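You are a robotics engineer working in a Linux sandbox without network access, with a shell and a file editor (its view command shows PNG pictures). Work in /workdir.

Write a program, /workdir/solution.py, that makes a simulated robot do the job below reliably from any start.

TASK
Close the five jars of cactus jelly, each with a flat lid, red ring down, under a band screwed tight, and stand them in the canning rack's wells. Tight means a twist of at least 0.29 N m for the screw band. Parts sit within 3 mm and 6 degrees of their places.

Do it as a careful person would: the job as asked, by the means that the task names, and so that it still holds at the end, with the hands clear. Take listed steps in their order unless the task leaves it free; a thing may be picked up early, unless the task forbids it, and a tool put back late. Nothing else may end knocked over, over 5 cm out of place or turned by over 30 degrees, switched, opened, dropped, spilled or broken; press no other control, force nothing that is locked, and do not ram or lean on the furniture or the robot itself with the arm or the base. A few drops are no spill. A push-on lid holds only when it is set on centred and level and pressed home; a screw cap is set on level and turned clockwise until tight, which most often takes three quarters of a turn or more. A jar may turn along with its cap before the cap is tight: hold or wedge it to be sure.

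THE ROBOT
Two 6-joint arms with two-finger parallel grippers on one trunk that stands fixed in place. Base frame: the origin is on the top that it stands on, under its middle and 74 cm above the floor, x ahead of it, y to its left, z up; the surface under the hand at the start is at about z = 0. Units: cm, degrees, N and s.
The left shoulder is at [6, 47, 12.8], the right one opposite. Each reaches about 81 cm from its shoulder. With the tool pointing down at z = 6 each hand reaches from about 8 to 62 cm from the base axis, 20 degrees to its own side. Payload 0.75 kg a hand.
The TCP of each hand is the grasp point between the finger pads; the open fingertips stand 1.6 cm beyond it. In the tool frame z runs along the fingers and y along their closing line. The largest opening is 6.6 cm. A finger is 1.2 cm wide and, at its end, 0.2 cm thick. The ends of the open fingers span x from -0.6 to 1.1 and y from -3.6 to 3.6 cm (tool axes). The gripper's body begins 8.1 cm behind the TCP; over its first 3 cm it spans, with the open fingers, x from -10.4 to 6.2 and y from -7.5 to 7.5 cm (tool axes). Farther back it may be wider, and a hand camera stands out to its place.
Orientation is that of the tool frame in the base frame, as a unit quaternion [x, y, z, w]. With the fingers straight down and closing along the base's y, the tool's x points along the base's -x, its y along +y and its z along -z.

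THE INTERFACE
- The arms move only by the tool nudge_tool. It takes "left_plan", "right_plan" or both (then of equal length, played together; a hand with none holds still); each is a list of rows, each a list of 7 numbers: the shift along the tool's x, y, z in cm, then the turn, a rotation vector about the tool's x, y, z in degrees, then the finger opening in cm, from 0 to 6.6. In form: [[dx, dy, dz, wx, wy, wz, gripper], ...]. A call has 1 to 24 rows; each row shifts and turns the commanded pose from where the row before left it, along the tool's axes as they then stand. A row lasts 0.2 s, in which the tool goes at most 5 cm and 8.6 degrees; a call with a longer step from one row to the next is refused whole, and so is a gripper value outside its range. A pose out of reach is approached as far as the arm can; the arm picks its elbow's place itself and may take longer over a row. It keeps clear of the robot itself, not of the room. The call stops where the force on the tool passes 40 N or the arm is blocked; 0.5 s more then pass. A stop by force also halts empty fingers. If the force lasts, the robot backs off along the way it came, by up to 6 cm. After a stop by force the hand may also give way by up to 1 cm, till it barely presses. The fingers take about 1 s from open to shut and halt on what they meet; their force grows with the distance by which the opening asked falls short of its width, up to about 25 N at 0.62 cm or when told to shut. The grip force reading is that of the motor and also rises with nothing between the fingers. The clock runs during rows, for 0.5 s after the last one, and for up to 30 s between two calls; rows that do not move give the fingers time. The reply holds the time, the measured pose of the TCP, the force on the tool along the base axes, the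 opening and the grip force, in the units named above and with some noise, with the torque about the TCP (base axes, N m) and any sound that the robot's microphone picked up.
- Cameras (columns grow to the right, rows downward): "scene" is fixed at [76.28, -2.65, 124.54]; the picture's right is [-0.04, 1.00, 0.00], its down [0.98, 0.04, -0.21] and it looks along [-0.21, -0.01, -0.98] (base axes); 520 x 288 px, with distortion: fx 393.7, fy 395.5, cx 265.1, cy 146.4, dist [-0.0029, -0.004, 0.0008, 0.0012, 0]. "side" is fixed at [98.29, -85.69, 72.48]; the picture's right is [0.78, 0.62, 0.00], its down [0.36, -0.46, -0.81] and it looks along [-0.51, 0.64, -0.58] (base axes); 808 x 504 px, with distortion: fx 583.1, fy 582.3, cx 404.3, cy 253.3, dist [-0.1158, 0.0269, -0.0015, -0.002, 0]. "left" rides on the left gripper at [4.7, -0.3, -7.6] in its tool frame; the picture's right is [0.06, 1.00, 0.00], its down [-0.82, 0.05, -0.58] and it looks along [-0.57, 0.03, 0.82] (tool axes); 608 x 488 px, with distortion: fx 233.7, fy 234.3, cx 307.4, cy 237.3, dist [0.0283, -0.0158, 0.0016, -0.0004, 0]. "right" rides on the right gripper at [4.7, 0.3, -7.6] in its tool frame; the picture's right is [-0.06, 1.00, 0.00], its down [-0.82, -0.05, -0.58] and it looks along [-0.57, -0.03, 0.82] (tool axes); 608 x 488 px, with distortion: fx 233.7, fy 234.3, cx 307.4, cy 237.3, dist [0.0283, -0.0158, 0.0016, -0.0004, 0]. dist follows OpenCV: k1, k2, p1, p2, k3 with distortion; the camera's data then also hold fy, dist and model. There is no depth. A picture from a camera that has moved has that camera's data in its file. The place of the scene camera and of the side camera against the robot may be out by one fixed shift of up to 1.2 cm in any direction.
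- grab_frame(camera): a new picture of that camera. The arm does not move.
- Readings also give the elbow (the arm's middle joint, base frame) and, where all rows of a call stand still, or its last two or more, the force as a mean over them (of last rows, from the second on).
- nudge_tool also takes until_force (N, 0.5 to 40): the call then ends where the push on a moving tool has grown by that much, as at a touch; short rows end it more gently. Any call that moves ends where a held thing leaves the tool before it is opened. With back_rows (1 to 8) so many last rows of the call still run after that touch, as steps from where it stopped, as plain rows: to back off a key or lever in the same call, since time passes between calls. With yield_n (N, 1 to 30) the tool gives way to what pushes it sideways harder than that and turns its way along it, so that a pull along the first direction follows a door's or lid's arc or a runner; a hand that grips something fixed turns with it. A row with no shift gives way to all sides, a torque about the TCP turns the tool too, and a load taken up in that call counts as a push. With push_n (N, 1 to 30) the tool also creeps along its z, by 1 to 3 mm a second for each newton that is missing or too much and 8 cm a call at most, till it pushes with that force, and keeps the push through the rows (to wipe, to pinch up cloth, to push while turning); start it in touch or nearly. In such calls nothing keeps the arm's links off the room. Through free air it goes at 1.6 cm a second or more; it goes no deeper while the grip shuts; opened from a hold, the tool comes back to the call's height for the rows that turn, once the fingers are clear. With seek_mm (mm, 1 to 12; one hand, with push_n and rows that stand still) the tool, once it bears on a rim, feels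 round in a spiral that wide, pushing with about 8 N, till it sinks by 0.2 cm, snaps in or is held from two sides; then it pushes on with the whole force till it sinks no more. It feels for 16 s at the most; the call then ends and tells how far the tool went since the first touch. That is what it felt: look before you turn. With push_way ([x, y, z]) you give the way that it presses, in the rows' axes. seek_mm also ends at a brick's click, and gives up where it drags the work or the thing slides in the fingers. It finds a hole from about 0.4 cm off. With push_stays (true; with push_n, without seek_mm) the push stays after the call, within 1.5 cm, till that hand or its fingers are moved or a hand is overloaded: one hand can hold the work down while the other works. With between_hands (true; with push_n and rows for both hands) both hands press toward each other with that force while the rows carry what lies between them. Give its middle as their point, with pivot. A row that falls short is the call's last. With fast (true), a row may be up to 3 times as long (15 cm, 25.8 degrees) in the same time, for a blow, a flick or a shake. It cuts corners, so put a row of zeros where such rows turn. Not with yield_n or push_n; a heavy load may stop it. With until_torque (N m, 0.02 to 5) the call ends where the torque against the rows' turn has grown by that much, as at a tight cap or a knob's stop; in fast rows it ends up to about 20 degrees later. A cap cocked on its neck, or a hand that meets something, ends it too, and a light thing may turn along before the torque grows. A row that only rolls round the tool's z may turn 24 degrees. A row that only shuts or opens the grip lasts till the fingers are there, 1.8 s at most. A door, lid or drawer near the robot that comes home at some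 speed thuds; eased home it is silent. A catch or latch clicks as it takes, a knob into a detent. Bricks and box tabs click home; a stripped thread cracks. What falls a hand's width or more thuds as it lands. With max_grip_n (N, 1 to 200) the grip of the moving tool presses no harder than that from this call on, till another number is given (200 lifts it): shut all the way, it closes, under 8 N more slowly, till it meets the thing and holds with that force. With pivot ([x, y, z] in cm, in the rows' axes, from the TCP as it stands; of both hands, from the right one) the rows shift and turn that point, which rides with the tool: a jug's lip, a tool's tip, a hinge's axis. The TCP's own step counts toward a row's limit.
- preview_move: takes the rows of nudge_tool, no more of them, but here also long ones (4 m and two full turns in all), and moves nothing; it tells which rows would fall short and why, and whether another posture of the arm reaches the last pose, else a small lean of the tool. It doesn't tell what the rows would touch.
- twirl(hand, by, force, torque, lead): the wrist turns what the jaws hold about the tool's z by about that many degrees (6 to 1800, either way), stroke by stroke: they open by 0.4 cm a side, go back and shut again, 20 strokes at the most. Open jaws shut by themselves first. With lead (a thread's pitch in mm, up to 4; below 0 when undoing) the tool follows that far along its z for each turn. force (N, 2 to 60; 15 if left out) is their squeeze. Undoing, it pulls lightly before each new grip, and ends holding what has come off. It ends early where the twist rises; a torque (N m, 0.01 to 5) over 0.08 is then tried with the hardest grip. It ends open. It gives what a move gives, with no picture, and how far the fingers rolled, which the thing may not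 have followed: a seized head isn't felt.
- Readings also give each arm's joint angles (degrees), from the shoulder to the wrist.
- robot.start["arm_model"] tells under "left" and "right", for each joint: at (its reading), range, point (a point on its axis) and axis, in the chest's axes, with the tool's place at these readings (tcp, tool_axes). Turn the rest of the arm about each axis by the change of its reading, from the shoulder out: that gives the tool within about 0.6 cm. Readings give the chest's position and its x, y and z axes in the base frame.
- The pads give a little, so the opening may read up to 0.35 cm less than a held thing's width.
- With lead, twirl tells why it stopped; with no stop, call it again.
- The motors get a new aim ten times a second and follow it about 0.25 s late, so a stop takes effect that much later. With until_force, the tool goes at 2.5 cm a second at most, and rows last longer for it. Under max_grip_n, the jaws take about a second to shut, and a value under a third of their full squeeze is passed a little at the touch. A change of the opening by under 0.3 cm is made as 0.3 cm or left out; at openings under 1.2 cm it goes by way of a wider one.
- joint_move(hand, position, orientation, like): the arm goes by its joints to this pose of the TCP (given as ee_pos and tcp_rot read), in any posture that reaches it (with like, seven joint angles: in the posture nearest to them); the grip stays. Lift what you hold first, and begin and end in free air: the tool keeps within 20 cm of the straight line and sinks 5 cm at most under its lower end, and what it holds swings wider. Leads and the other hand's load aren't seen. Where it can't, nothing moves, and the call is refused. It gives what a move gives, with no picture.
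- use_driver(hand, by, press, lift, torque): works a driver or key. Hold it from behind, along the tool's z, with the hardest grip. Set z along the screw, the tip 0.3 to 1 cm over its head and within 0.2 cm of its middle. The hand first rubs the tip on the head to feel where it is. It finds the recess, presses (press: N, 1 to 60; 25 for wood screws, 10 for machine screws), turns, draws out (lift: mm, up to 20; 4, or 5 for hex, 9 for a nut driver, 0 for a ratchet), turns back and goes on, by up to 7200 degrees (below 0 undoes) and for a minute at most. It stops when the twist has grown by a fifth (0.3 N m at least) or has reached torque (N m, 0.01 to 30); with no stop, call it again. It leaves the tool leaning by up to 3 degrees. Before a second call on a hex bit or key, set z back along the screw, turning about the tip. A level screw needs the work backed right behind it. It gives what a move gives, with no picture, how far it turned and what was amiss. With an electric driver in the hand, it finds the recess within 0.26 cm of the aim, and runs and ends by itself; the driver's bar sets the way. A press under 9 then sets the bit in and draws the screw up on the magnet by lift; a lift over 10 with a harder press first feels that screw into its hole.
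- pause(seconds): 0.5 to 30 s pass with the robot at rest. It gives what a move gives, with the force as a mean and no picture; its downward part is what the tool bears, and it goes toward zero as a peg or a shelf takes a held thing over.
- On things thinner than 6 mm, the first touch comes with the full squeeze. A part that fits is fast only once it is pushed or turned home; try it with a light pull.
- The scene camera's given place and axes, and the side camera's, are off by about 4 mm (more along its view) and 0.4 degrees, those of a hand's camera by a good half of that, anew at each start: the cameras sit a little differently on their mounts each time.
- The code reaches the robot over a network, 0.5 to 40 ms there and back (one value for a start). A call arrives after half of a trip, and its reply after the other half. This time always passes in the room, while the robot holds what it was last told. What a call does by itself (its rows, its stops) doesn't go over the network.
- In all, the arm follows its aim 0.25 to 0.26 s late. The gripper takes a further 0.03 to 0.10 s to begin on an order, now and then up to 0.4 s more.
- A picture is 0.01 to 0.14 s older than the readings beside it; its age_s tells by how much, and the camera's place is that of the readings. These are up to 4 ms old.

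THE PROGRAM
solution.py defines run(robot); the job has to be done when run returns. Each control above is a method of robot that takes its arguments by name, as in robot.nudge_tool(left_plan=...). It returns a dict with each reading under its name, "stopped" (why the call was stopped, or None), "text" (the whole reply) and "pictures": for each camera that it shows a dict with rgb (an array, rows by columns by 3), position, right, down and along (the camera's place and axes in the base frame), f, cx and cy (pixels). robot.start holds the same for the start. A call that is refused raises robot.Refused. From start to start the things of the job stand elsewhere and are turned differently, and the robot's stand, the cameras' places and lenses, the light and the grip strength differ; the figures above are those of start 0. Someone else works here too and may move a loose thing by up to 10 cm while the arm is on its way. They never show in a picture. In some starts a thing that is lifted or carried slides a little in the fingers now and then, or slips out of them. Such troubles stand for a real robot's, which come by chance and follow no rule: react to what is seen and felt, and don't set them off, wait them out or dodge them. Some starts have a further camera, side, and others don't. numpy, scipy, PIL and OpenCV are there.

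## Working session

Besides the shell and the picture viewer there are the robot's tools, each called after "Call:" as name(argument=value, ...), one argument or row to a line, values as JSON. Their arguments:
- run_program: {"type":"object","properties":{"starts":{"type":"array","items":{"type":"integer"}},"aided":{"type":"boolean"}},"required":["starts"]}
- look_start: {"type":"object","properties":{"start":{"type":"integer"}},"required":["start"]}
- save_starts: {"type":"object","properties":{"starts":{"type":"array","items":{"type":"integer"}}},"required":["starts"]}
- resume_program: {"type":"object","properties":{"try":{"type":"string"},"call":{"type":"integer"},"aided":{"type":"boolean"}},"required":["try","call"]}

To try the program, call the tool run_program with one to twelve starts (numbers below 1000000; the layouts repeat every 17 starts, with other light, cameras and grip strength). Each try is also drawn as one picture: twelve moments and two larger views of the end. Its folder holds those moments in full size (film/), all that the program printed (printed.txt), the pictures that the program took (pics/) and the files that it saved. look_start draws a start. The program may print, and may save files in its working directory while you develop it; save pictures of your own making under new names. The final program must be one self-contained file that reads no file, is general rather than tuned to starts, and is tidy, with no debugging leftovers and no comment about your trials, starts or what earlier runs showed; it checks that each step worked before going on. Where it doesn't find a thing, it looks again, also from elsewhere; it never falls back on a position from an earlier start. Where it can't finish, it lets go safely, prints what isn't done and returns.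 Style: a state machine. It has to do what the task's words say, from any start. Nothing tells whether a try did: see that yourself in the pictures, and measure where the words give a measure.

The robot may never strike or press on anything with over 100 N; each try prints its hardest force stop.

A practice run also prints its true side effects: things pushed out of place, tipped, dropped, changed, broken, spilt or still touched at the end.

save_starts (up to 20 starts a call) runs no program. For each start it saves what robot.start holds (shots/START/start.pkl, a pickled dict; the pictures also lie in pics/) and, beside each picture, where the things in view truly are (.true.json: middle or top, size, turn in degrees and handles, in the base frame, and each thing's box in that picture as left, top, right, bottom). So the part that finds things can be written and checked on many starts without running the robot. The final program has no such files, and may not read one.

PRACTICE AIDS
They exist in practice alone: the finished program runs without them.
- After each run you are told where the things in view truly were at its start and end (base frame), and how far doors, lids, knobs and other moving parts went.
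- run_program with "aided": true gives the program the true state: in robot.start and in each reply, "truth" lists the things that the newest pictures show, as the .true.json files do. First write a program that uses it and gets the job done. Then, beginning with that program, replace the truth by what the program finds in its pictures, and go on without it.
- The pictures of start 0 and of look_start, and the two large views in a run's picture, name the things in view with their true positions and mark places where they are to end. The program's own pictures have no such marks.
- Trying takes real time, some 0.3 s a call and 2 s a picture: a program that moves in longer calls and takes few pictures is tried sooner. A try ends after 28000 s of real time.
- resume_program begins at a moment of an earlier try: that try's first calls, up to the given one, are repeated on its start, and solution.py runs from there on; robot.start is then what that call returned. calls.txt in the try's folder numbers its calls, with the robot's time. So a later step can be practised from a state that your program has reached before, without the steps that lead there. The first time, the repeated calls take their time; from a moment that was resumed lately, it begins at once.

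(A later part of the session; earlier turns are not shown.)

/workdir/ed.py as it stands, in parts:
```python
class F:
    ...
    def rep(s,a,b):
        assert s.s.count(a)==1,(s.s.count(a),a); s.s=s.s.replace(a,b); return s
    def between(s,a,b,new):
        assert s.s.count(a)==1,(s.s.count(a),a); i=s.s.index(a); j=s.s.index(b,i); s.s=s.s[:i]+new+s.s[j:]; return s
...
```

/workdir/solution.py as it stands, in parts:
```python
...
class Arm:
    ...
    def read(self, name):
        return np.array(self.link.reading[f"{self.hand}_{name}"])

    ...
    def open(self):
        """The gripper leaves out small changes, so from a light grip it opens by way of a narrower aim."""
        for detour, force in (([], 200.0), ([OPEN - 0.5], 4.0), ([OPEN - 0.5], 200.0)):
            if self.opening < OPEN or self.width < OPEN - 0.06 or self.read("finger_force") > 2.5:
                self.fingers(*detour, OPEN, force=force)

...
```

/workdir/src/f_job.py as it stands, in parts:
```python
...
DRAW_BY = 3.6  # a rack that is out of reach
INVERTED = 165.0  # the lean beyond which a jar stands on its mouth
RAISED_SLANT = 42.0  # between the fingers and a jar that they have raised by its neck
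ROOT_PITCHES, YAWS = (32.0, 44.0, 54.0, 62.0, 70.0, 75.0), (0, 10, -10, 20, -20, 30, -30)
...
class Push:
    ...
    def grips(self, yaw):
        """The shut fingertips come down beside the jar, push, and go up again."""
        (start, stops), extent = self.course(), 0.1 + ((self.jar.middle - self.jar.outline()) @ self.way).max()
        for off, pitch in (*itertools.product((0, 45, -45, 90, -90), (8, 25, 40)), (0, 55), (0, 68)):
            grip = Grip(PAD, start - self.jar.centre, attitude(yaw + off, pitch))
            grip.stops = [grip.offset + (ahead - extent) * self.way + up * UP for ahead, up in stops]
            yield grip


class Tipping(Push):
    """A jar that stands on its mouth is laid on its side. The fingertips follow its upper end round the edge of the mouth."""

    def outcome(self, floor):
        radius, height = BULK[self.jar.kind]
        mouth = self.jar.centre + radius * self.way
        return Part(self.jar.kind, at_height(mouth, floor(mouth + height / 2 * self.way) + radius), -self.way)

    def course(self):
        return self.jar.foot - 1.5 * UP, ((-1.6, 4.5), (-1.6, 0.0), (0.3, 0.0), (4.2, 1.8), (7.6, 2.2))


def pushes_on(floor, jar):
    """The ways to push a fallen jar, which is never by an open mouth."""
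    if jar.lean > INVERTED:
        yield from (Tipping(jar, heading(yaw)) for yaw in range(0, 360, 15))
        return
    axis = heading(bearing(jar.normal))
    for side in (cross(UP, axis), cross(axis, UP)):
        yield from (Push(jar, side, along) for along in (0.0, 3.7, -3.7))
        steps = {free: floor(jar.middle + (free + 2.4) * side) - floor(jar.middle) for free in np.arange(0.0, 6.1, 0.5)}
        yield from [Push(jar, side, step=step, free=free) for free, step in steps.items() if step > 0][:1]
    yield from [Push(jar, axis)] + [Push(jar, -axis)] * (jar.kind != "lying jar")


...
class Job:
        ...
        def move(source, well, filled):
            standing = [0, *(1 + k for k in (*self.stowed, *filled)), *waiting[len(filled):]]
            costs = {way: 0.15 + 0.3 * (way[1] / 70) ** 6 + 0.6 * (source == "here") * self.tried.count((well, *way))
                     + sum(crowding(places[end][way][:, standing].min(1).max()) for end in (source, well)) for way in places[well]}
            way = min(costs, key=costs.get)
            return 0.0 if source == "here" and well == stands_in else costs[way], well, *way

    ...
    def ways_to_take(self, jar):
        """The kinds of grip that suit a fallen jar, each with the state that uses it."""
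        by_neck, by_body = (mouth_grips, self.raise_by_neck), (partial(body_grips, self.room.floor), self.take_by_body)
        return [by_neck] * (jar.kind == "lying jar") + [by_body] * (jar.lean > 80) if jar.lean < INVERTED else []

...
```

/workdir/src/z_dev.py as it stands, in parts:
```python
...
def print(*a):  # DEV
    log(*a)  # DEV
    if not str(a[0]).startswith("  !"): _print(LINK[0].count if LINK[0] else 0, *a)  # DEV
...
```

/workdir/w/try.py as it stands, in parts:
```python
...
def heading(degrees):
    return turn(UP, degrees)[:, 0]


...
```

```bash
cd /workdir; sed -n 860,1368p src/f_job.py
```

```text
        arm.put(WAIST, jar.centre + 1.7 * UP, step=0.7, exact=0.06)
        arm.put(WAIST, jar.centre + 0.3 * UP, step=0.35, exact=0.1)
        arm.put(WAIST, jar.centre + grip.offset, step=0.3)
        log("at", arm.pose[0] + arm.pose[1] @ WAIST - jar.centre - grip.offset, arm.read("contact_force"))  # DEV
        if arm.fingers(5.0) < 5.8:
            raise Trouble("the fingers have missed the jar's neck")
        self.room.forget(jar)
        self.work = Work(jar.centre)
        arm.hold(Part("jar", jar.centre), JAR_WEIGHT)
        arm.shift(3 * UP, step=1.0)
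        self.check_hold(arm)
        return partial(self.bring_jar, arm)

    def bring_jar(self, arm, back=False):
        """Stands a jar on the station, or back on the board where the right hand can't take it there."""
        across, self.pushed_from = arm.held.normal[2] > -0.2, []
        back = arm is self.right and (back or across or self.work.strokes)
        spot = self.free_spot(arm) if back else self.station
        if across:
            self.upend(arm, spot)
        else:
            self.set_down(arm, spot)
        if not back and not self.work.strokes:
            self.setbacks = 0
        return self.next_step

    # ------------------------------------------------------------ closing it

    def inspect_station(self):
        """Sees how far the jar in work has got, and whether the last part sits right."""
        arm, jar = self.make_way_for(self.left), self.work
        if not arm.held:
            arm.open()
        top, shot = self.top_of_work(arm)
        off = apart(top.centre, jar.centre)
        if off > 3 or top.kind == "jar" and top.lean > 7:
            self.place_work(top.centre, lost=top.lean > 7)
            return self.next_step
        rise = top.centre[2] - jar.centre[2]
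        if KINDS.index(top.kind) > KINDS.index(jar.top):
            self.setbacks = 0
        jar.top, held = top.kind, arm.held and arm.held.kind
        if top.kind == "jar":
            rim = self.room.floor(top.centre) + JAR_HEIGHT
            jar.centre = top.centre if abs(top.centre[2] - rim) < 0.4 and top.lean < 3 else locate(
                shot, "jar", on_plane(shot, top.centre, rim), UP, 0.6, 0.3, 2.0).centre
            return {None: self.take_lid, "lid": self.set_lid}.get(held, self.put_aside)
        if top.kind == "lid":
            if rise < 0.3 and off < 0.8:
                jar.centre, off = at_height(top.centre, jar.centre[2]), 0.0
            if off < 0.3 and top.lean < 4:
                return {None: self.take_band, "band": self.set_band}.get(held, self.put_aside)
            return self.put_aside if held else partial(self.nudge_lid if off > 0.3 and self.setbacks < 3 else self.take_lid, top)
        if held:
            return self.put_aside
        bare = colour_shares(shot, top.centre, top.normal, [0.6, 1.4, 2.1])[0] > 0.15
        if not jar.strokes and (bare or top.lean > 6 or off > 0.8):
            return partial(self.take_band, top)
        jar.centre = at_height(top.centre, jar.centre[2])
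        if rise > 0.75:
            jar.tight, jar.twists = False, []
        return self.inspect_closed_jar if jar.tight else partial(self.tighten, top)

    def choose(self, kind, part, grips):
        """The given part, or else the loose one nearest to the station, and a grip on it."""
        self.make_way_for(self.left).open()
        if part is None and not self.loose(kind):
            self.search(self.left)
        parts = [part] if part else sorted(self.loose(kind), key=lambda part: apart(part.centre, self.station))
        return self.best_grip(self.left, parts, grips, self.under(part))

    def under(self, part):
        """The jar that a part lies on, if any."""
        return [self.work] if part and self.work and apart(part.centre, self.work.centre) < 4 else []

    def recheck(self, part, reach=2.5):
        """Looks at a lid or band from where the hand is. One that lies on the jar is not a loose part."""
        shot = self.left.look()
        if self.under(part):
            found = locate_tilted(shot, locate(shot, part.kind, part.centre, part.normal, 1.2, 0.8, 8.0))
            return found if seen_well(found) else part
        return self.examine(shot, part, reach)

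    def take_lid(self, lid=None):
        def grips(lid):
            """A lid that lies askew is best taken along the way that it has strayed on the jar, or that it slopes on the mat."""
            normal, height = lid.normal if lid.lean > 4 else UP, lid.centre[2] - self.room.floor(lid.centre)
            yaw = arm.facing(lid.centre)
            if self.under(lid):
                yield from itertools.islice(lid_grips(yaw + wrap(2 * (bearing(self.work.centre - lid.centre) - yaw)) / 2, normal, 0.8), 4)
            elif lid.lean > 9:
                yaw += np.clip(wrap(2 * (bearing(normal) - yaw)) / 2, -55, 55)
                height = max(height - np.sin(lid.lean * RADIAN) - 0.25, 0.85)
            yield from lid_grips(yaw + self.change, normal, 0.36 if self.under(lid) or height < 0.85 else height)

        arm = self.left
        lid, grip = self.choose("lid", lid, grips)
        for _ in range(2):
            arm.travel(HEEL, lid.centre + 3.2 * UP, grip.r)
            lid = self.recheck(lid)
            grip = self.best_grip(arm, [lid], grips, self.under(lid))[1]
            if size(to_vector(grip.r @ arm.aim[1].T)) < 30:
                break
        at, beyond_it = lid.centre + grip.offset, 1.7 * unit(cross(grip.r[:, 1], lid.normal))
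        beyond_it[2] = max(beyond_it[2], 0.0)
        arm.put(HEEL, at + beyond_it + 1.6 * UP, grip.r, step=1.0, exact=0.1)
        flat = lid.centre[2] - self.room.floor(lid.centre) < 0.85
        arm.put(HEEL, at + beyond_it, step=0.5, exact=None if flat else 0.1, learn=not flat)
        arm.put(HEEL, at, step=0.4, learn=not flat)
        lag = (arm.pose[0] + arm.pose[1] @ HEEL - at) @ unit(beyond_it)
        if flat and lag > 0.2:
            log("flat", arm.pose[0] + arm.pose[1] @ HEEL - at, arm.read("contact_force"))  # DEV
            arm.shift(-lag * unit(beyond_it), step=0.3, learn=False)
        log("at", arm.pose[0] + arm.pose[1] @ HEEL - at, arm.read("contact_force"))  # DEV
        self.room.forget(lid)
        arm.hold(lid)
        if not 6.0 < arm.fingers(5.6, force=LID_SQUEEZE) < 6.4:
            log("w", arm.width)  # DEV
            self.leave(arm)
            raise Trouble("the fingers have missed the lid")
        arm.shift(3 * UP, step=1.0)
        if 1.2 < lid.centre[2] - self.room.floor(lid.centre) < 2.2:
            self.room.learn(Part("puck", lid.foot))
        self.check_hold(arm)
        return self.set_lid if self.work else self.next_step

    def nudge_lid(self, lid):
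        """A lid that overhangs the rim is pushed toward the middle with the shut fingertips, till it drops into its seat."""
        def nudges(lid):
            for way, pitch in itertools.product((inward, -inward), (0, 10)):
                grip = Grip(PAD, jar.centre - lid.centre - 0.45 * UP, attitude(bearing(way), pitch - 10 * (way is not inward)))
                tips = box((TIP_FRONT, TIP_BACK), (0, 0), (TIP_Z, TIP_Z)) - PAD
                home, out = 3.4 + (tips @ grip.r.T @ inward).max(), apart(lid.centre, jar.centre) + 0.8
                grip.stops = [grip.offset - (home + off) * inward + up * UP for off, up in ((out, 3), (out, 0), (0, 0), (1, 0), (1, 4))]
                yield grip

        arm, jar, inward = self.left, self.work, unit(at_height(self.work.centre - lid.centre, 0))
        arm.fingers(0.0)
        grip = self.best_grip(arm, [lid], nudges, [jar])[1]
        above, *push = lid.centre + grip.stops
        arm.travel(PAD, above, grip.r, exact=0.1)
        for at, step, exact in zip(push, (0.6, 0.15, 0.4, 0.8), (0.08, 0.1, None, None)):
            arm.put(PAD, at, step=step, exact=exact)
            log("nudge", arm.pose[0] + arm.pose[1] @ PAD - at, arm.read("contact_force"))  # DEV
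        self.setbacks += 1
        return self.inspect_station

    def over_jar(self, kind):
        """Brings the held part over the jar, and measures both; the jar shows a top of this kind."""
        arm, top = self.left, self.work.centre
        r = self.carrying_attitude(arm, top)
        ahead = 1.5 if kind == "lid" else 5.0 - 0.115 * angle_between(r[:, 2], -UP)
        arm.travel(arm.held.centre, top + 4.2 * UP + ahead * cross(r[:, 1], UP), r, exact=0.2)
        expected = top + (kind == "lid") * LID_RISE * UP
        found = locate(self.check_hold(arm), kind, expected, UP, 1.0, 0.4, 2.0)
        log("under it", found.centre - top, "q %.2f %.2f" % (found.quality, found.shown))  # DEV
        if found.quality < 0.42 or found.shown < 0.12 or abs(found.centre[2] - expected[2]) > 0.35:
            raise Trouble("the jar is not where it was")
        self.work.centre = at_height(found.centre, top[2])

    def lower_on_jar(self, height, above, beside=0.0):
        """Levels the held part a little above the jar, and lowers it till its top is this much higher than the rim."""
        arm, top = self.left, self.work.centre + beside + height * UP
        arm.put(arm.held.centre, top + (above + 0.5) * UP, levelled(arm.aim[1], arm.held), step=0.8)
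        arm.put(arm.held.centre, top + above * UP, step=0.25, exact=0.05)
        log("above", arm.carried.centre - top - above * UP)  # DEV
        arm.put(arm.held.centre, top, step=0.3, learn=False)
        log("lowered", arm.carried.centre - top, arm.read("contact_force"))  # DEV

    def set_lid(self):
        arm = self.left
        self.over_jar("jar")
        self.lower_on_jar(LID_RISE + 0.1, 1.4)
        self.leave(arm)
        return self.inspect_station

    def take_band(self, band=None, then=None):
        def grips(band):
            return band_grips(arm.facing(band.centre) + self.change, band.normal)

        arm = self.left
        band, grip = self.choose("band", band, grips)
        arm.travel(PAD, band.centre + 4.5 * UP + 0.5 * grip.ahead, grip.r)
        band = self.recheck(band)
        arm.opening = 2.6
        grip = self.best_grip(arm, [band], grips, self.under(band))[1]
        arm.travel(PAD, band.centre + grip.offset + 2 * band.normal, grip.r, (band, *self.under(band)), exact=0.12)
        arm.put(PAD, band.centre + grip.offset, step=0.6, exact=0.08)
        if not 0.4 < arm.fingers(0.0) < 1.3:
            log("w", arm.width)  # DEV
            raise Trouble("the fingers have missed the band's wall")
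        self.room.forget(band)
        arm.hold(band)
        arm.shift(3 * UP, step=1.0)
        self.check_hold(arm)
        return then or (self.inspect_station if self.under(band) else self.set_band)

    def set_band(self):
        """A band fits the lid closely. Where its wall comes to rest on the lid, it is lifted and tried a little to one side."""
        arm = self.left
        for beside in (0 * UP, 0 * UP, *0.13 * spokes(UP, 3)):
            self.over_jar("lid")
            self.lower_on_jar(BAND_RISE, 0.8, beside)
            self.check_hold(arm)
            log("set", beside, arm.carried.centre - self.work.centre, "%.1f" % arm.carried.lean, arm.read("contact_force"))  # DEV
            if arm.carried.foot[2] + 3.45 * np.sin(arm.carried.lean * RADIAN) < self.work.centre[2] + LID_RISE - 0.22:
                self.leave(arm)
                return self.inspect_station
            arm.shift(1.6 * UP, step=0.5, learn=False)
        raise Trouble("the band catches on the lid")

    def tighten(self, band):
        """One stroke of the wrist. Where the fingertips have slid on a band that is down, they take a firmer hold."""
        jar = self.work
        if jar.strokes >= MOST_STROKES:
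            jar.tight, self.slack_bands = True, self.slack_bands + 1
            return self.inspect_closed_jar
        down = jar.strokes > 0 and band.centre[2] - jar.centre[2] < 0.65
        jar.wedged = down and not jar.wedged and (len(jar.twists) > 2 or jar.strokes > 3)
        stroke = (WedgedStroke if jar.wedged else Stroke)(self.left, band, jar, self.feel, 15 if down else 30)
        stroke.press()
        stroke.turn()
        stroke.lift()
        log("twists" + " wedged" * jar.wedged, np.array(jar.twists), self.feel.free_twist, self.feel.offset)  # DEV
        jar.tight = twist_of(jar.twists) > TIGHT + 0.03
        if jar.tight:
            print(f"Band {len(self.stowed) + 1} has taken a twist of {twist_of(jar.twists):.2f} N m.")
        return self.inspect_station

    # ------------------------------------------------------------ standing it in the rack

    def take_closed_jar(self, well, arm, pitch):
        self.tried.append((well, arm, pitch))
        self.make_way_for(arm).open()
        self.check_rack(arm, well)
        jar = self.work.closed
        grip = self.best_grip(arm, [jar], lambda jar: root_grips(arm.facing(jar.centre), pitch), (self.work, self.room.rack))[1]
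        self.lift_closed_jar(arm, grip, pitch)
        return partial(self.stow, arm, well, pitch)

    def right_closed_jar(self):
        """A closed jar that leans is taken along its own axis, from whichever side has room, and stood up."""
        jar, stops = self.work.closed, ((0.0, 0.0), (0.0, 5.0), (-6.0, 10.0))
        ways = [(arm, grip, pitch) for arm, pitch, yaw in itertools.product(self.arms, (44, 32, 54), range(0, 360, 72))
                for grip in root_grips(yaw, pitch, jar.normal, stops)]
        rooms = [min(self.room_for(arm, jar, grip, [self.work]), BERTH) - 0.3 * self.tried.count((arm, pitch)) for arm, grip, pitch in ways]
        arm, grip, pitch = ways[int(np.argmax(rooms))]
        log("askew", arm.hand, pitch, grip.r[:, 2], max(rooms))  # DEV
        if max(rooms) < -0.4:
            self.room.forget(self.work)
            return partial(self.push_clear, self.room.learn(Part("lying closed jar", jar.centre, jar.normal)))
        self.tried.append((arm, pitch))
        self.make_way_for(arm).open()
        self.lift_closed_jar(arm, grip, pitch)
        return partial(self.bring_jar, arm)

    def lift_closed_jar(self, arm, grip, pitch):
        jar = self.work.closed
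        up, clear = jar.normal, max(jar.normal @ grip.r @ (ROOT - PAD), 0.0)
        for back, rise, reach, spare in ((6.0, 5.0, 2.0, []), (0.07 * (pitch - 30), max(2.5, 0.15 * pitch - 6.8), 0.8, [self.work])):
            arm.travel(ROOT, jar.centre - back * grip.ahead + (clear + rise) * up, grip.r, spare, exact=0.15)
            band = locate(arm.look(), "band", jar.centre, up, reach, 0.4 * reach, 2.0)
            log("closed", band.centre - jar.centre, "q %.2f %.2f" % (band.quality, band.shown))  # DEV
            if not seen_well(band, 0.28 if spare and size(band.centre - jar.centre) < 0.45 else 0.4):
                raise Trouble("the closed jar is not where it was")
            jar.centre = band.centre
        arm.put(ROOT, jar.centre + (clear + 0.3) * up, step=0.7, exact=0.06)
        arm.put(ROOT, jar.centre + 0.3 * up, step=0.35, exact=0.1)
        arm.put(ROOT, jar.centre + grip.offset, step=0.3)
        log("at", arm.pose[0] + arm.pose[1] @ ROOT - jar.centre - grip.offset, arm.read("contact_force"))  # DEV
        if not 5.9 < arm.fingers(5.0) < 6.5:
            log("w", arm.width)  # DEV
            raise Trouble("the fingers have missed the closed jar")
        self.room.forget(self.work)
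        arm.hold(jar, JAR_WEIGHT)
        arm.held.centre -= EY * arm.held.centre[1]
        arm.shift(4.2 * unit(up + UP), step=0.6)

    def check_rack(self, arm, well):
        """Measures the rack from where the hand will come to this well; if it has been moved, finds it again."""
        room, free = self.room, [k for k in range(WELLS) if k not in self.stowed]
        for distance, pitch, yaw in ((19, 35, 0), (22, 40, 15), (16, 45, -15)):
            shot = arm.view(wells_of(room.rack)[well], distance, pitch, yaw=yaw + self.change)
            for jar in (self.work, *self.stowed.values()):
                shot.hide_ahead(jar.outline(), 3)
            wells = wells_in(shot, room.rack, free)
            if well in wells or len(wells) > 2:
                break
        else:
            self.move_rack(find_rack(arm.view(at_height(room.rack.origin, WELL_HEIGHT), 30, 20), room.rack, 11.0))
            raise Trouble("the well is not where it was")
        before = wells_of(room.rack)[well]  # DEV
        self.move_rack(rack_through({k: ring.centre for k, ring in wells.items()},
                                    [ring.quality * (2 if k == well else 1) for k, ring in wells.items()], room.rack))
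        log("well", well, wells_of(room.rack)[well], "moved", wells_of(room.rack)[well] - before, well in wells and wells[well].centre - wells_of(room.rack)[well], {k: round(float(w.quality), 2) for k, w in wells.items()})  # DEV

    def move_rack(self, rack):
        self.room.rack = rack
        for well, jar in self.stowed.items():
            jar.centre = self.jar_in(well).centre

    def stow(self, arm, well, pitch):
        """The jar hides its ring from the camera, so the hand feels whether it goes in, and tries beside if not."""
        ring, foot = wells_of(self.room.rack)[well], arm.held.foot
        with arm.unladen():
            grip = self.best_grip(arm, [self.jar_in(well)], lambda jar: root_grips(arm.facing(ring), pitch), [self.room.rack])[1]
        arm.travel(foot, ring + 3.2 * UP, levelled(grip.r, arm.held), exact=0.25)
        for ahead, aside in ((0.1, 0), (0.6, 0), (-0.35, 0), (0.1, 0.55), (0.1, -0.55), (1.1, 0)):
            beside = ahead * grip.ahead + aside * cross(UP, grip.ahead)
            arm.put(foot, ring + beside + 0.8 * UP, step=0.5, exact=0.07)
            arm.put(foot, ring + beside - 1.5 * UP, step=0.3, learn=False)
            if -0.7 < arm.carried.foot[2] - ring[2] < -0.3:
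                arm.shift(-0.7 * UP, step=0.3, learn=False)
            log("probe", beside, "foot", arm.carried.foot - ring, "F", arm.read("contact_force"), arm.width)  # DEV
            if arm.carried.foot[2] < ring[2] - 0.7:
                break
            if arm.carried.foot[2] > ring[2] + 0.5:
                raise Trouble("something is in the way above the ring")
            arm.put(foot, ring + beside + 0.8 * UP, step=0.5, learn=False)
        else:
            raise Trouble("the jar does not go into its ring")
        spot = at_height(ring + beside + np.clip(arm.carried.foot - ring - beside, -0.2, 0.2), RACK_FLOOR)
        arm.put(foot, spot - 0.2 * UP, step=0.3, learn=False)
        log("down", arm.carried.foot - spot, "F", arm.read("contact_force"))  # DEV
        self.leave(arm, spot)
        return self.inspect_closed_jar

    def inspect_closed_jar(self):
        """Sees where the closed jar stands. Once it is in its well, looks over the station for the next."""
        band = self.top_of_work(self.busy)[0]
        self.work.normal = band.normal if band.lean > 6 else UP
        self.work.centre = band.centre - (CLOSED_HEIGHT - JAR_HEIGHT) * self.work.normal
        if band.lean > 6:
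            self.setbacks += 1
            return self.right_closed_jar if self.setbacks <= MOST_SETBACKS else self.finish
        stands_in = next((well for well in range(WELLS) if apart(band.centre, self.jar_in(well).centre) < 1.0
                          and abs(band.centre[2] - self.jar_in(well).centre[2]) < 0.5), None)
        well, arm, pitch = self.plan(self.work.closed, stands_in)[0][1:]
        if well != stands_in:
            return partial(self.take_closed_jar, well, arm, pitch)
        self.stowed[well] = self.room.learn(self.jar_in(well))
        self.work, self.tried, self.setbacks = None, [], 0
        if len(self.stowed) < WELLS:
            self.notice(self.busy.view(self.station, 26, 20), ("lid", "band"))
        return self.next_step

    # ------------------------------------------------------------ troubles, and the end

    def recover(self, trouble):
        print("Trouble:", trouble)
        self.troubles, self.setbacks = self.troubles + 1, self.setbacks + 1
        if HALT: return None  # DEV
        if self.troubles > MOST_TROUBLES + 3 or self.setbacks > MOST_SETBACKS + 3:
            for arm in self.arms:
                arm.release()
            return self.report
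        return self.regroup

    def regroup(self):
        """Gets the hands clear, finds out what they still hold, and picks the job up from there."""
        for arm in self.arms:
            if arm.held and not arm.gripping:
                if arm.held.kind not in ("lid", "band") and self.work:
                    self.place_work(arm.carried.middle, lost=True)
                arm.held, arm.load = None, 0.0
            arm.withdraw()
        given_up = self.troubles > MOST_TROUBLES or self.setbacks > MOST_SETBACKS
        for arm in self.arms:
            if arm.held and arm.held.kind not in ("lid", "band"):
                self.work = self.work or Work(arm.carried.centre)
                arm.load = JAR_WEIGHT
                return partial(self.bring_jar, arm, self.setbacks > 2)
        if self.left.held and (given_up or self.setbacks > 3):
            return self.put_aside
        if given_up:
            return self.finish
        if self.station is None:
            return self.survey
        return self.next_step if self.work and (self.work.lost or self.work.tight) else self.take_stock

    def take_stock(self):
        if self.work:
            self.work.top = self.top_of_work(self.make_way_for(self.left))[0].kind
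        for arm in self.arms:
            self.search(arm)
        return self.next_step

    def finish(self):
        if self.left.held:
            self.put_aside()
        for arm in (self.busy, *self.arms):
            arm.park()
        return self.report

    def report(self):
        undone = WELLS - len(self.stowed)
        print(f"Not done: {undone} of the jars do not stand closed in the rack." if undone else "All jars stand closed in the rack.")
        if self.slack_bands:
            print(f"Not done: {self.slack_bands} of the bands did not reach the twist that counts as tight.")


class Feel:
    """What turning loose bands has shown: the twist that friction takes, and how far a band's axis is from where it is seen."""

    def __init__(self):
        self.twists, self.offset = [], np.zeros(3)

    @property
    def free_twist(self):
        return np.median(self.twists or 0.15)

    def find_axis(self, misses):
        """Fingertips that stand off a band's middle are carried round its axis. The misses are given by the roll."""
        circle = np.c_[np.ones(len(misses)), np.exp(-1j * RADIAN * np.array(list(misses)))]
        axis = np.linalg.lstsq(circle, np.array(list(misses.values())) @ [1, 1j, 0], rcond=None)[0][0]
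        self.offset = np.clip(self.offset + [axis.real, axis.imag, 0], -0.3, 0.3)


class Stroke:
    """Turns a band by friction: the open fingertips press on its flange while the wrist rolls."""

    POINT, OPENING, DEPTH = np.array([0.2, 0.0, TIP_Z]), 6.25, 0.0
    FIRST, LAST, LIGHT, FIRM = -162.0, 160.0, 18.0, 28.0

    def __init__(self, arm, band, jar, feel, stride):
        self.arm, self.jar, self.feel, self.centre, self.yaw = arm, jar, feel, band.centre, arm.facing(band.centre)
        self.roll, self.stride, self.force, self.lopsided = self.FIRST, stride, 0.0, 0.0
        self.shift, self.tilt, self.miss = np.zeros((3, 3))

    @property
    def going(self):
        """Whether the fingertips are still in their place and the band can do with more."""
        return self.roll < self.LAST and size(self.miss[:2]) < 0.65 and twist_of(self.jar.twists) < TIGHT + 0.08

    def command(self, roll, force):
        arm, r = self.arm, to_matrix(self.tilt) @ attitude(self.yaw, 0.0, roll)
        near = arm.q + np.eye(6)[5] * (self.roll - roll) * np.sign(arm.model.axes[5, 2])
        q = arm.model.solve(self.centre + self.shift - r @ self.POINT, r, near, self.POINT)[0]
        return q + arm.lead(q, np.array([0, 1, 1, 0, 0, 0]) * min(force / 4, 1), force)

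    def step(self, by, force):
        """Rolls on, then trims the pose by what is felt. Gives the twist against the roll."""
        arm, count = self.arm, max(2, int(abs(by) / 8) + 1)
        commands = [self.command(self.roll + by * k / count, self.force + (force - self.force) * k / count) for k in range(1, count + 1)]
        arm.send(commands + commands[-1:] * 3)
        self.roll, self.force = self.roll + by, force
        (p, r), torque = arm.pose, arm.read("ft_torque")
        self.miss, self.lopsided = p + r @ self.POINT - self.centre, torque @ r[:, 0]
        self.tilt += 0.3 * r[:, 0] * self.lopsided
        self.shift = np.r_[self.shift[:2] - 0.3 * self.miss[:2], self.miss[2]]
        log("  roll %4d %2d" % (self.roll, force), "e", self.miss, "F", arm.read("contact_force"), "T", torque @ r, "w %.2f" % arm.width, angles(self))  # DEV
        return -float(torque @ r[:, 2])

    def press(self):
        arm, r = self.arm, attitude(self.yaw, 0.0, self.FIRST)
        arm.travel(self.POINT, self.centre + 3 * UP, r, exact=0.15)
        band = locate(arm.look(), "band", self.centre, UP, 1.0, 0.5, 3.0)
        log("band", band.centre - self.centre, band.quality)  # DEV
        if not seen_well(band):
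            raise Trouble("the band is not where it was")
        self.centre = band.centre + self.feel.offset
        arm.fingers(self.OPENING)
        arm.put(self.POINT, self.centre + 0.6 * UP, step=0.8, exact=0.06)
        arm.put(self.POINT, self.centre - self.DEPTH * UP, step=0.2, learn=False)
        self.jar.strokes += 1
        self.step(0, 8.0)
        self.step(0, self.LIGHT)

    def lift(self):
        self.step(0, 0.0)
        self.arm.put(self.POINT, self.centre + 3 * UP, attitude(self.yaw, 0.0, self.roll), step=1.0)

    def turn(self):
        """Where the band is stiff, the hand goes on in short steps and presses harder."""
        twists, feel, first = self.jar.twists, self.feel, self.jar.strokes == 1
        misses, firm_steps, most = {}, 2 * bool(twists), len(twists) + 10
        while self.going and len(twists) < most:
            twist = self.step(min(10 if firm_steps else self.stride, self.LAST - self.roll), self.FIRM if firm_steps else self.LIGHT)
            firm_steps = max(firm_steps - 1, 0)
            if first and self.roll < self.FIRST + 130:
                feel.twists.append(twist)
            elif twist > feel.free_twist + 0.12:
                twists.append(twist - feel.free_twist)
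                firm_steps = 2
            if not twists:
                misses[self.roll] = self.miss
        if first and len(misses) > 4:
            feel.find_axis(misses)


class WedgedStroke(Stroke):
    """The fingertips press on the lid, inside the flange, and are spread against the flange's edge."""

    POINT, OPENING, DEPTH = PAD, 4.6, 0.2

    def turn(self):
        for count in range(10):
            self.step(3, self.FIRM)
            if count and abs(self.lopsided) < 0.35:
                self.arm.fingers(6.0)
                while self.going and self.roll < self.FIRST + 100 and self.arm.width < 5.3:
                    self.jar.twists.append(self.step(6, self.FIRM) - self.feel.free_twist)
                self.arm.fingers(self.OPENING)
                break


def run(robot):
    job = Job(robot)
    job.run(job.survey)
```

```bash
cd /workdir; cp old/src_114/d_find.py src/d_find.py
python - <<'E'
from ed import F
with F('f_job.py') as f:
    f.rep('INVERTED = 165.0  # the lean beyond which a jar stands on its mouth\n','')
    f.between('class Tipping(Push):','def pushes_on(floor, jar):','')
    f.rep('''    if jar.lean > INVERTED:
        yield from (Tipping(jar, heading(yaw)) for yaw in range(0, 360, 15))
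        return
''','')
    f.rep(' * (jar.lean > 80) if jar.lean < INVERTED else []',' * (jar.lean > 80)')
    f.rep('(*itertools.product((0, 45, -45, 90, -90), (8, 25, 40)), (0, 55), (0, 68))','itertools.product((0, 45, -45, 90, -90), (8, 25, 40))')
E
cat ed.py; diff -r old/src_114 src; cat build.py
```

```text
class F:
    def __init__(s,p): s.p='/workdir/src/'+p; s.s=open(s.p).read()
    def rep(s,a,b):
        assert s.s.count(a)==1,(s.s.count(a),a); s.s=s.s.replace(a,b); return s
    def between(s,a,b,new):
        assert s.s.count(a)==1,(s.s.count(a),a); i=s.s.index(a); j=s.s.index(b,i); s.s=s.s[:i]+new+s.s[j:]; return s
    def __enter__(s): return s
    def __exit__(s,t,*a):
        if t is None: open(s.p,'w').write(s.s)
diff -r old/src_114/e_room.py src/e_room.py
151a152,156
>     def overhang(self, part):
>         """How far a part reaches beyond the mat and the board, where the top may end."""
>         brink = max(self.mat.origin[0] + MAT_SIZE[0] / 2, self.board.origin[0] + BOARD_SIZE[0] / 2)
>         return max(part.middle[0] + BULK[part.kind][0] - brink, 0.0)
> 
diff -r old/src_114/f_job.py src/f_job.py
58,61c58,65
<     """The fingers come down before the mouth of a fallen jar, as low as they can, slide onto the neck and raise it round the foot."""
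<     banks = (0, 3, -3, 7, -7, 13, -13, 19, -19) + (jar.lean < 50) * (*range(30, 360, 30),)
<     for bank, pitch in itertools.product(banks, (8, 0, 16)):
<         own, slant = turn(jar.normal, bank) @ swing(UP, jar.normal), max(jar.lean + pitch, RAISED_SLANT)
---
>     """The fingers come down before the mouth of a fallen jar, as low as they can, slide onto the neck and raise it round the foot.
> 
>     A jar that is propped up can also be reached from the side, or along its axis."""
>     ways = list(itertools.product((0, 3, -3, 7, -7, 13, -13, 19, -19), (8, 0, 16)))
>     if jar.lean < 78:
>         ways += itertools.product(sorted(range(-165, 181, 15), key=abs), (0, -13, -26, 12))
>     for bank, slant in dict.fromkeys((bank, max(jar.lean + pitch, RAISED_SLANT)) for bank, pitch in ways):
>         own = turn(jar.normal, bank) @ swing(UP, jar.normal)
62a67,68
>         if abs(bank) > 20 and jar.centre[2] + ((PALM - WAIST) @ r[2]).min() < WELL_HEIGHT:
>             continue
103a110,116
>     def course(self):
>         """The point of the jar's axis that the push aims at, and the fingertips' stops: how far past the touch, and how far up."""
>         start = self.jar.middle + self.along * self.jar.normal + (0.5 if self.along or self.step else 1.2) * UP
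>         end, rise = self.length + 0.8 + self.step, self.step and self.step + 1.6
>         stops = (-1.6, 4.5), (-1.6, 0.0), (self.free + 0.3, 0.0), (end, rise), (end - 2.0, 4.5 + rise)
>         return start if self.across else at_height(start, WELL_HEIGHT + 1.0), stops
> 
106,110c119
<         jar, extent = self.jar, 0.1 + ((self.jar.middle - self.jar.outline()) @ self.way).max()
<         start = jar.middle + self.along * jar.normal + (0.5 if self.along or self.step else 1.2) * UP
<         start, end = start if self.across else at_height(start, WELL_HEIGHT + 1.0), self.length + 0.8 + self.step
<         rise = self.step and self.step + 1.6
<         stops = ((-1.6, 4.5), (-1.6, 0.0), (self.free + 0.3, 0.0), (end, rise), (end - 2.0, 4.5 + rise))
---
>         (start, stops), extent = self.course(), 0.1 + ((self.jar.middle - self.jar.outline()) @ self.way).max()
112c121
<             grip = Grip(PAD, start - jar.centre, attitude(yaw + off, pitch))
---
>             grip = Grip(PAD, start - self.jar.centre, attitude(yaw + off, pitch))
679c688
<         """What a push is worth: the room round the jar afterwards and in the grips on it, unless it has lain there before."""
---
>         """What a push is worth: the room round the jar afterwards and in the grips on it, unless that is a poor place for it."""
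687c696,697
<         return min(around, 0.3) + 0.05 * min(around, 5.0) + 0.6 * min(max(in_grips), 1.5) - 2 * sunk - repeats
---
>         stretch = max(min(apart(jar.middle, arm.shoulder) for arm in self.arms) - 60, 0)
>         return min(around, 0.3) + 0.05 * min(around, 5.0) + 0.6 * min(max(in_grips), 1.5) - 2 * sunk - repeats - 0.08 * stretch
690,691c700,701
<         """A fallen jar that leaves the fingers no room is pushed to where there is more."""
<         options = []
---
>         """A fallen jar that leaves the fingers no room is pushed to where there is more, but never toward the brink."""
>         options = [(False, 0.0, None, None, None)]
692a703,704
>             if self.room.overhang(push.outcome(self.room.floor)) > self.room.overhang(jar):
>                 continue
917c929
<             """A lid that lies askew on the jar is best taken along the way that it has strayed."""
---
>             """A lid that lies askew is best taken along the way that it has strayed on the jar, or that it slopes on the mat."""
918a931
>             yaw = arm.facing(lid.centre)
920,922c933,937
<                 strayed = wrap(2 * (bearing(self.work.centre - lid.centre) - arm.facing(lid.centre))) / 2
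<                 yield from itertools.islice(lid_grips(arm.facing(lid.centre) + strayed, normal, 0.8), 4)
<             yield from lid_grips(arm.facing(lid.centre) + self.change, normal, 0.36 if self.under(lid) or height < 0.85 else height)
---
>                 yield from itertools.islice(lid_grips(yaw + wrap(2 * (bearing(self.work.centre - lid.centre) - yaw)) / 2, normal, 0.8), 4)
>             elif lid.lean > 9:
>                 yaw += np.clip(wrap(2 * (bearing(normal) - yaw)) / 2, -55, 55)
>                 height = max(height - np.sin(lid.lean * RADIAN) - 0.25, 0.85)
>             yield from lid_grips(yaw + self.change, normal, 0.36 if self.under(lid) or height < 0.85 else height)
926,928c941,946
<         arm.travel(HEEL, lid.centre + 3.2 * UP, grip.r)
<         lid = self.recheck(lid)
<         grip = self.best_grip(arm, [lid], grips, self.under(lid))[1]
---
>         for _ in range(2):
>             arm.travel(HEEL, lid.centre + 3.2 * UP, grip.r)
>             lid = self.recheck(lid)
>             grip = self.best_grip(arm, [lid], grips, self.under(lid))[1]
>             if size(to_vector(grip.r @ arm.aim[1].T)) < 30:
>                 break
929a948
>         beyond_it[2] = max(beyond_it[2], 0.0)
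diff -r old/src_114/z_dev.py src/z_dev.py
42a43,52
> COLD = None  # DEV
> def cold_run(robot):  # DEV
>     class First: start = pickle.load(open("/workdir/shots/%d/start.pkl" % COLD[0], "rb"))  # DEV
>     job = Job(First)  # DEV
>     job.link.robot, LINK[0] = robot, job.link  # DEV
>     job.link.call("pause", seconds=0.5)  # DEV
>     for arm in job.arms: arm.restart()  # DEV
>     job.link.call("grab_frame", camera="scene")  # DEV
>     job.work = Work(np.array(nearest_true(job.link, "jelly jar", COLD[1])["centre"]) + 4.8 * UP); job.room.parts.append(job.work); job.work.lost = COLD[2]  # DEV
>     job.run(job.survey)  # DEV
43a54
>     if COLD: return cold_run(robot)  # DEV
"""Concatenates src into one self-contained file: python build.py [target]"""
import glob, sys, ast, re
target = sys.argv[1] if len(sys.argv) > 1 else '/workdir/solution.py'
text = ''
for f in sorted(glob.glob('/workdir/src/*.py')):
    if f.endswith('z_dev.py'): continue
    text += ''.join(l for l in open(f) if not l.rstrip().endswith('# DEV'))
    if not text.endswith('\n'): text += '\n'
text = re.sub(r'\n{4,}', '\n\n\n', text)
tree = ast.parse(text)
open(target, 'w').write(text)
import builtins, collections
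stores = collections.Counter(); loads = collections.Counter()
for n in ast.walk(tree):
    if isinstance(n, ast.Name): (loads if isinstance(n.ctx, ast.Load) else stores)[n.id] += 1
    elif isinstance(n, ast.Attribute): (loads if isinstance(n.ctx, ast.Load) else stores)['.' + n.attr] += 1
    elif isinstance(n, (ast.FunctionDef, ast.ClassDef)): stores['def ' + n.name] += 1
    elif isinstance(n, ast.arg): stores[n.arg] += 1
    elif isinstance(n, ast.alias): stores[(n.asname or n.name)] += 1
    elif isinstance(n, ast.ExceptHandler) and n.name: stores[n.name] += 1
for k in stores:
    name = k.replace('def ', '')
    if not loads[name] and not loads['.' + name] and name not in ('_', '__init__', 'run'): print('unused', k)
for k in loads:
    if k[0] != '.' and not stores[k] and not stores['def ' + k] and not hasattr(builtins, k): print('undefined', k)
for fn in ast.walk(tree):
    if isinstance(fn, ast.FunctionDef):
        s = {n.id for n in ast.walk(fn) if isinstance(n, ast.Name) and isinstance(n.ctx, ast.Store)} | {a.arg for a in fn.args.args}
        l = {n.id for n in ast.walk(fn) if isinstance(n, ast.Name) and isinstance(n.ctx, ast.Load)}
        if s - l - {'_', 'self'}: print('unused in', fn.name, s - l - {'_', 'self'})
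print(len(text.splitlines()), 'lines; longest', max(map(len, text.splitlines())))
```

```bash
cd /workdir; python build.py && cp solution.py w/clean_126.py && cp -r src old/src_126 && python -c "import solution; print('ok')" && grep -n "DEV\|log(\|tell(\|pickle\|open(" solution.py | grep -v "arm.open()\|\.open()\|def open"
```

```text
2578 lines; longest 175
ok
207:                layer = np.dstack([90 * np.log((r + g + b) / 3 + 50), 260 * (r - b) / (r + b + 60)])
286:    light = cv2.GaussianBlur(np.log(shot.image.mean(2) + 30), (0, 0), 0.7)
492:    for layer in (90 * np.log((r + g + b) / 3 + 50), 260 * (r - b) / (r + b + 60), 150 * (r - g) / (r + g + 30)):
```

```bash
cd /workdir; awk 'length>140{print FILENAME": "FNR": "length": "$0}' solution.py; sed -n 1,110p solution.py; grep -n "#" solution.py | cut -c1-170
```

```text
solution.py: 533: 145:                                                ([TIP_FRONT, 0, TIP_Z], [-2.3, 0.6, -4.4]), ([TIP_FRONT, TIP_THICK, TIP_Z], [-2.3, 2.6, -5.4])))])
solution.py: 535: 142: UPPER_ARM = np.vstack([box((12.0, 30.0), (-2.2, 2.2), (-1.4, -1.4), 1.2), box((28.3, 28.3), (-4.7, 4.7), (-7.6, -1.4), 1.2)]) @ turn(EY, 11.3)
solution.py: 1726: 175:             ways = [[move(source, well, filled)]] + [[move(source, via, filled), move(via, well, filled)] for via in free - filled - {well, stands_in if not filled else None}]
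import copy
import itertools
from contextlib import contextmanager, suppress
from functools import cache, partial

import cv2
import numpy as np
from scipy.optimize import least_squares
from scipy.spatial.transform import Rotation

RADIAN = np.pi / 180
UP = np.array([0.0, 0.0, 1.0])
EX, EY = np.array([1.0, 0.0, 0.0]), np.array([0.0, 1.0, 0.0])


# ---------------------------------------------------------------- geometry

def unit(v):
    return v / np.maximum(np.linalg.norm(v, axis=-1, keepdims=True), 1e-9)


def size(v):
    return float(np.linalg.norm(v))


def cross(a, b):
    return a[..., [1, 2, 0]] * b[..., [2, 0, 1]] - a[..., [2, 0, 1]] * b[..., [1, 2, 0]]


def turn(axis, degrees):
    x, y, z = axis
    skew = np.array([[0, -z, y], [z, 0, -x], [-y, x, 0]], float)
    a = np.radians(degrees)
    return np.eye(3) + np.sin(a) * skew + (1 - np.cos(a)) * skew @ skew


def to_matrix(vector):
    return turn(unit(np.asarray(vector, float)), size(vector))


def to_vector(matrix):
    return Rotation.from_matrix(matrix).as_rotvec(degrees=True)


def angle_between(a, b):
    return float(np.degrees(np.arctan2(size(cross(a, b)), np.dot(a, b))))


def swing(a, b):
    """The shortest rotation that takes direction a to direction b."""
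    return turn(unit(cross(a, b)), angle_between(a, b))


def heading(degrees):
    return turn(UP, degrees)[:, 0]


def bearing(v):
    return float(np.degrees(np.arctan2(v[1], v[0])))


def wrap(degrees):
    return (degrees + 180.0) % 360.0 - 180.0


def at_height(p, z):
    return np.array([p[0], p[1], z], float)


def apart(a, b):
    """Distance seen from above."""
    return size(np.asarray(a)[:2] - np.asarray(b)[:2])


def attitude(yaw, pitch=0.0, roll=0.0):
    """Tool axes: fingers down, swung toward the heading yaw by pitch, rolled about themselves."""
    return turn(UP, yaw) @ turn(EY, 180.0 - pitch) @ turn(UP, roll)


def spokes(normal, count):
    a = unit(cross(normal, EY if abs(normal[1]) < 0.9 else EX))
    t = np.linspace(0, 2 * np.pi, count, endpoint=False)[:, None]
    return np.cos(t) * a + np.sin(t) * cross(normal, a)


def box(xs, ys, zs, step=2.5):
    """Points that fill a box."""
    return np.array(list(itertools.product(*(np.linspace(a, b, int(np.ceil(abs(b - a) / step)) + 1) for a, b in (xs, ys, zs)))))


class Trouble(Exception):
    """A step did not work as it should."""


class NoWay(Trouble):
    """A move was not begun, since something stands in its way."""

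# ---------------------------------------------------------------- pictures

GREY, RED, GOLD, JELLY = range(4)
ALL, NEAR, FAR, WALL, FOOT = 0, 1, -1, 2, 3

# Radius and height of each kind of part.
BULK = {"lid": (3.36, 0.3), "band": (3.7, 1.65), "jar": (3.4, 9.6), "closed jar": (3.7, 10.02), "lying jar": (3.4, 9.6),
        "lying closed jar": (3.5, 10.02), "puck": (1.8, 1.3), "plate": (12.3, 0.8), "well": (3.95, 3.85), "arm's foot": (7.5, 17.0)}

# The edges of each part, from the middle of its top: radius, height, rounding (of a wall: its length),
# the side of the part that shows it, channel, sign of the outward step.
EDGES = {
    "lid": [(3.36, -0.03, 0.0, ALL, GREY, 0), (2.86, 0.0, 0.0, ALL, GREY, 0), (2.57, -0.08, 0.0, ALL, GREY, 0),
16:# ---------------------------------------------------------------- geometry
98:# ---------------------------------------------------------------- pictures
103:# Radius and height of each kind of part.
107:# The edges of each part, from the middle of its top: radius, height, rounding (of a wall: its length),
108:# the side of the part that shows it, channel, sign of the outward step.
124:# The edges that a jar shows from the side, counted from its foot.
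130:# A finger in the tool frame, y counted outward from its pad.
134:# The open fingertips are too close for a jar, but the fingers' back edges spread: here they fit its neck, and its band.
136:BLADE = np.array([1.44, 0.0, -1.25])  # and here its body, when it lies
518:# ---------------------------------------------------------------- the arms
523:SOFTNESS = np.array([0.23, 0.23, 0.25, 0.0, 0.0, 0.0])  # degrees per N m
524:# How far off the readings may be: joint zeros (degrees), the arm's foot, the tool's place (cm) and its turn.
528:# The hand's bulk in the tool frame: rail, mount, camera and wrist, and one finger counted from its pad.
534:# The links' undersides, from their joints: toward the next joint, along the joint's axis, and up.
537:BERTH, LOW_BERTH = 2.0, 1.4  # the room that the arms like to keep round them, and what will do to keep a jar low
538:LEAST_BEND = 32.0  # a straighter elbow is hard to steer
996:# ---------------------------------------------------------------- finding the parts
1102:# ---------------------------------------------------------------- the fixtures
1288:# ---------------------------------------------------------------- the job
1291:LID_RISE = 0.19  # a seated lid's top above the rim
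1292:BAND_RISE = 1.3  # a band's top above the rim, when it is well round the lid and not yet on the thread
1293:JAR_WEIGHT, LID_SQUEEZE, SWIVEL_SQUEEZE = 4.0, 9.0, 7.0  # N
1294:KINDS = ("jar", "lid", "band")  # in the order in which they are put together
1295:TIGHT, MOST_STROKES = 0.29, 12  # N m, and tries to reach it
1296:MOST_TROUBLES, MOST_SETBACKS = 40, 8  # in all, and without any progress between them
1297:# How far from its top a jar is gripped: standing open, standing closed, lying by the neck, lying by the body.
1299:ROLL_BY, CLIMB_BY, SHOVE_BY, MOST_PUSHES = 2.5, 5.6, 5.5, 16  # a fallen jar that has no room round it
1300:DRAW_BY = 3.6  # a rack that is out of reach
1301:RAISED_SLANT = 42.0  # between the fingers and a jar that they have raised by its neck
1303:# Views for calibration: ahead, aside, distance, pitch, roll and yaw.
1306:# Where missing parts are looked for, from the middle of the mat or the board: ahead, and outward.
1477:        self.busy = self.left  # the arm that worked last
1478:        self.station = None  # the spot of the mat where the jars are closed
1480:        self.stowed = {}  # the closed jars, by their wells
1481:        self.tried = []  # the ways to the rack that have been begun with the jar in work
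1482:        self.pushed_from = []  # how a fallen jar lay before each push
1498:    # ------------------------------------------------------------ looking
1662:    # ------------------------------------------------------------ planning
1770:    # ------------------------------------------------------------ getting ready
1879:    # ------------------------------------------------------------ the open jar
2117:    # ------------------------------------------------------------ closing it
2310:    # ------------------------------------------------------------ standing it in the rack
2419:    # ------------------------------------------------------------ troubles, and the end
```

```bash
cd /workdir; python - <<'E'
from ed import F
with F('f_job.py') as f:
    f.rep('''            ways = [[move(source, well, filled)]] + [[move(source, via, filled), move(via, well, filled)] for via in free - filled - {well, stands_in if not filled else None}]
            return min(ways, key=cost)
''','''            vias = free - filled - {well, None if filled else stands_in}
            ways = [[move(source, well, filled)]] + [[move(source, via, filled), move(via, well, filled)] for via in vias]
            return min(ways, key=cost)
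''')
s=open('src/b_vision.py').read()
print(repr(s[:120])); print(repr(open('src/a_base.py').read()[-120:]))
if not s.startswith('\n\n'): open('src/b_vision.py','w').write('\n'+s)
E
sed -n 526,537p solution.py
python build.py && cp solution.py w/clean_126.py && rm -r old/src_126 && cp -r src old/src_126 && python -c "import solution; print('ok')"; sed -n 92,102p solution.py
```

```text
'\n# ---------------------------------------------------------------- pictures\n\nGREY, RED, GOLD, JELLY = range(4)\nALL, NEA'
'id not work as it should."""\n\n\nclass NoWay(Trouble):\n    """A move was not begun, since something stands in its way."""\n'


# The hand's bulk in the tool frame: rail, mount, camera and wrist, and one finger counted from its pad.
PALM = np.vstack([box((-2.5, 2.5), (-7.5, 7.5), (-8.1, -11.1)), box((-10.4, -6.0), (-2.2, 2.2), (-8.0, -12.0)),
                  box((3.2, 6.2), (-1.8, 1.8), (-7.6, -11.0)), box((-2.5, 2.5), (-2.5, 2.5), (-11.1, -22.5))])
FINGER = np.vstack([box((-2.0, 2.35), (0.75, 4.3), (-5.6, -8.0)), *(
    np.linspace(tip, root, 8) for tip, root in (([TIP_BACK, TIP_THICK, TIP_Z], [2.3, 3.3, -5.4]), ([TIP_BACK, 0, TIP_Z], [2.3, 0.7, -5.4]),
                                               ([TIP_FRONT, 0, TIP_Z], [-2.3, 0.6, -4.4]), ([TIP_FRONT, TIP_THICK, TIP_Z], [-2.3, 2.6, -5.4])))])
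# The links' undersides, from their joints: toward the next joint, along the joint's axis, and up.
UPPER_ARM = np.vstack([box((12.0, 30.0), (-2.2, 2.2), (-1.4, -1.4), 1.2), box((28.3, 28.3), (-4.7, 4.7), (-7.6, -1.4), 1.2)]) @ turn(EY, 11.3)
FOREARM = np.vstack([box((0.0, 6.0), (-5.1, 5.1), (-1.7, -1.7), 1.5), box((7.5, 30.0), (-2.4, 2.4), (-2.2, -2.2), 1.6)])
BERTH, LOW_BERTH = 2.0, 1.4  # the room that the arms like to keep round them, and what will do to keep a jar low
2580 lines; longest 145
ok
    """A step did not work as it should."""


class NoWay(Trouble):
    """A move was not begun, since something stands in its way."""


# ---------------------------------------------------------------- pictures

GREY, RED, GOLD, JELLY = range(4)
ALL, NEAR, FAR, WALL, FOOT = 0, 1, -1, 2, 3
```

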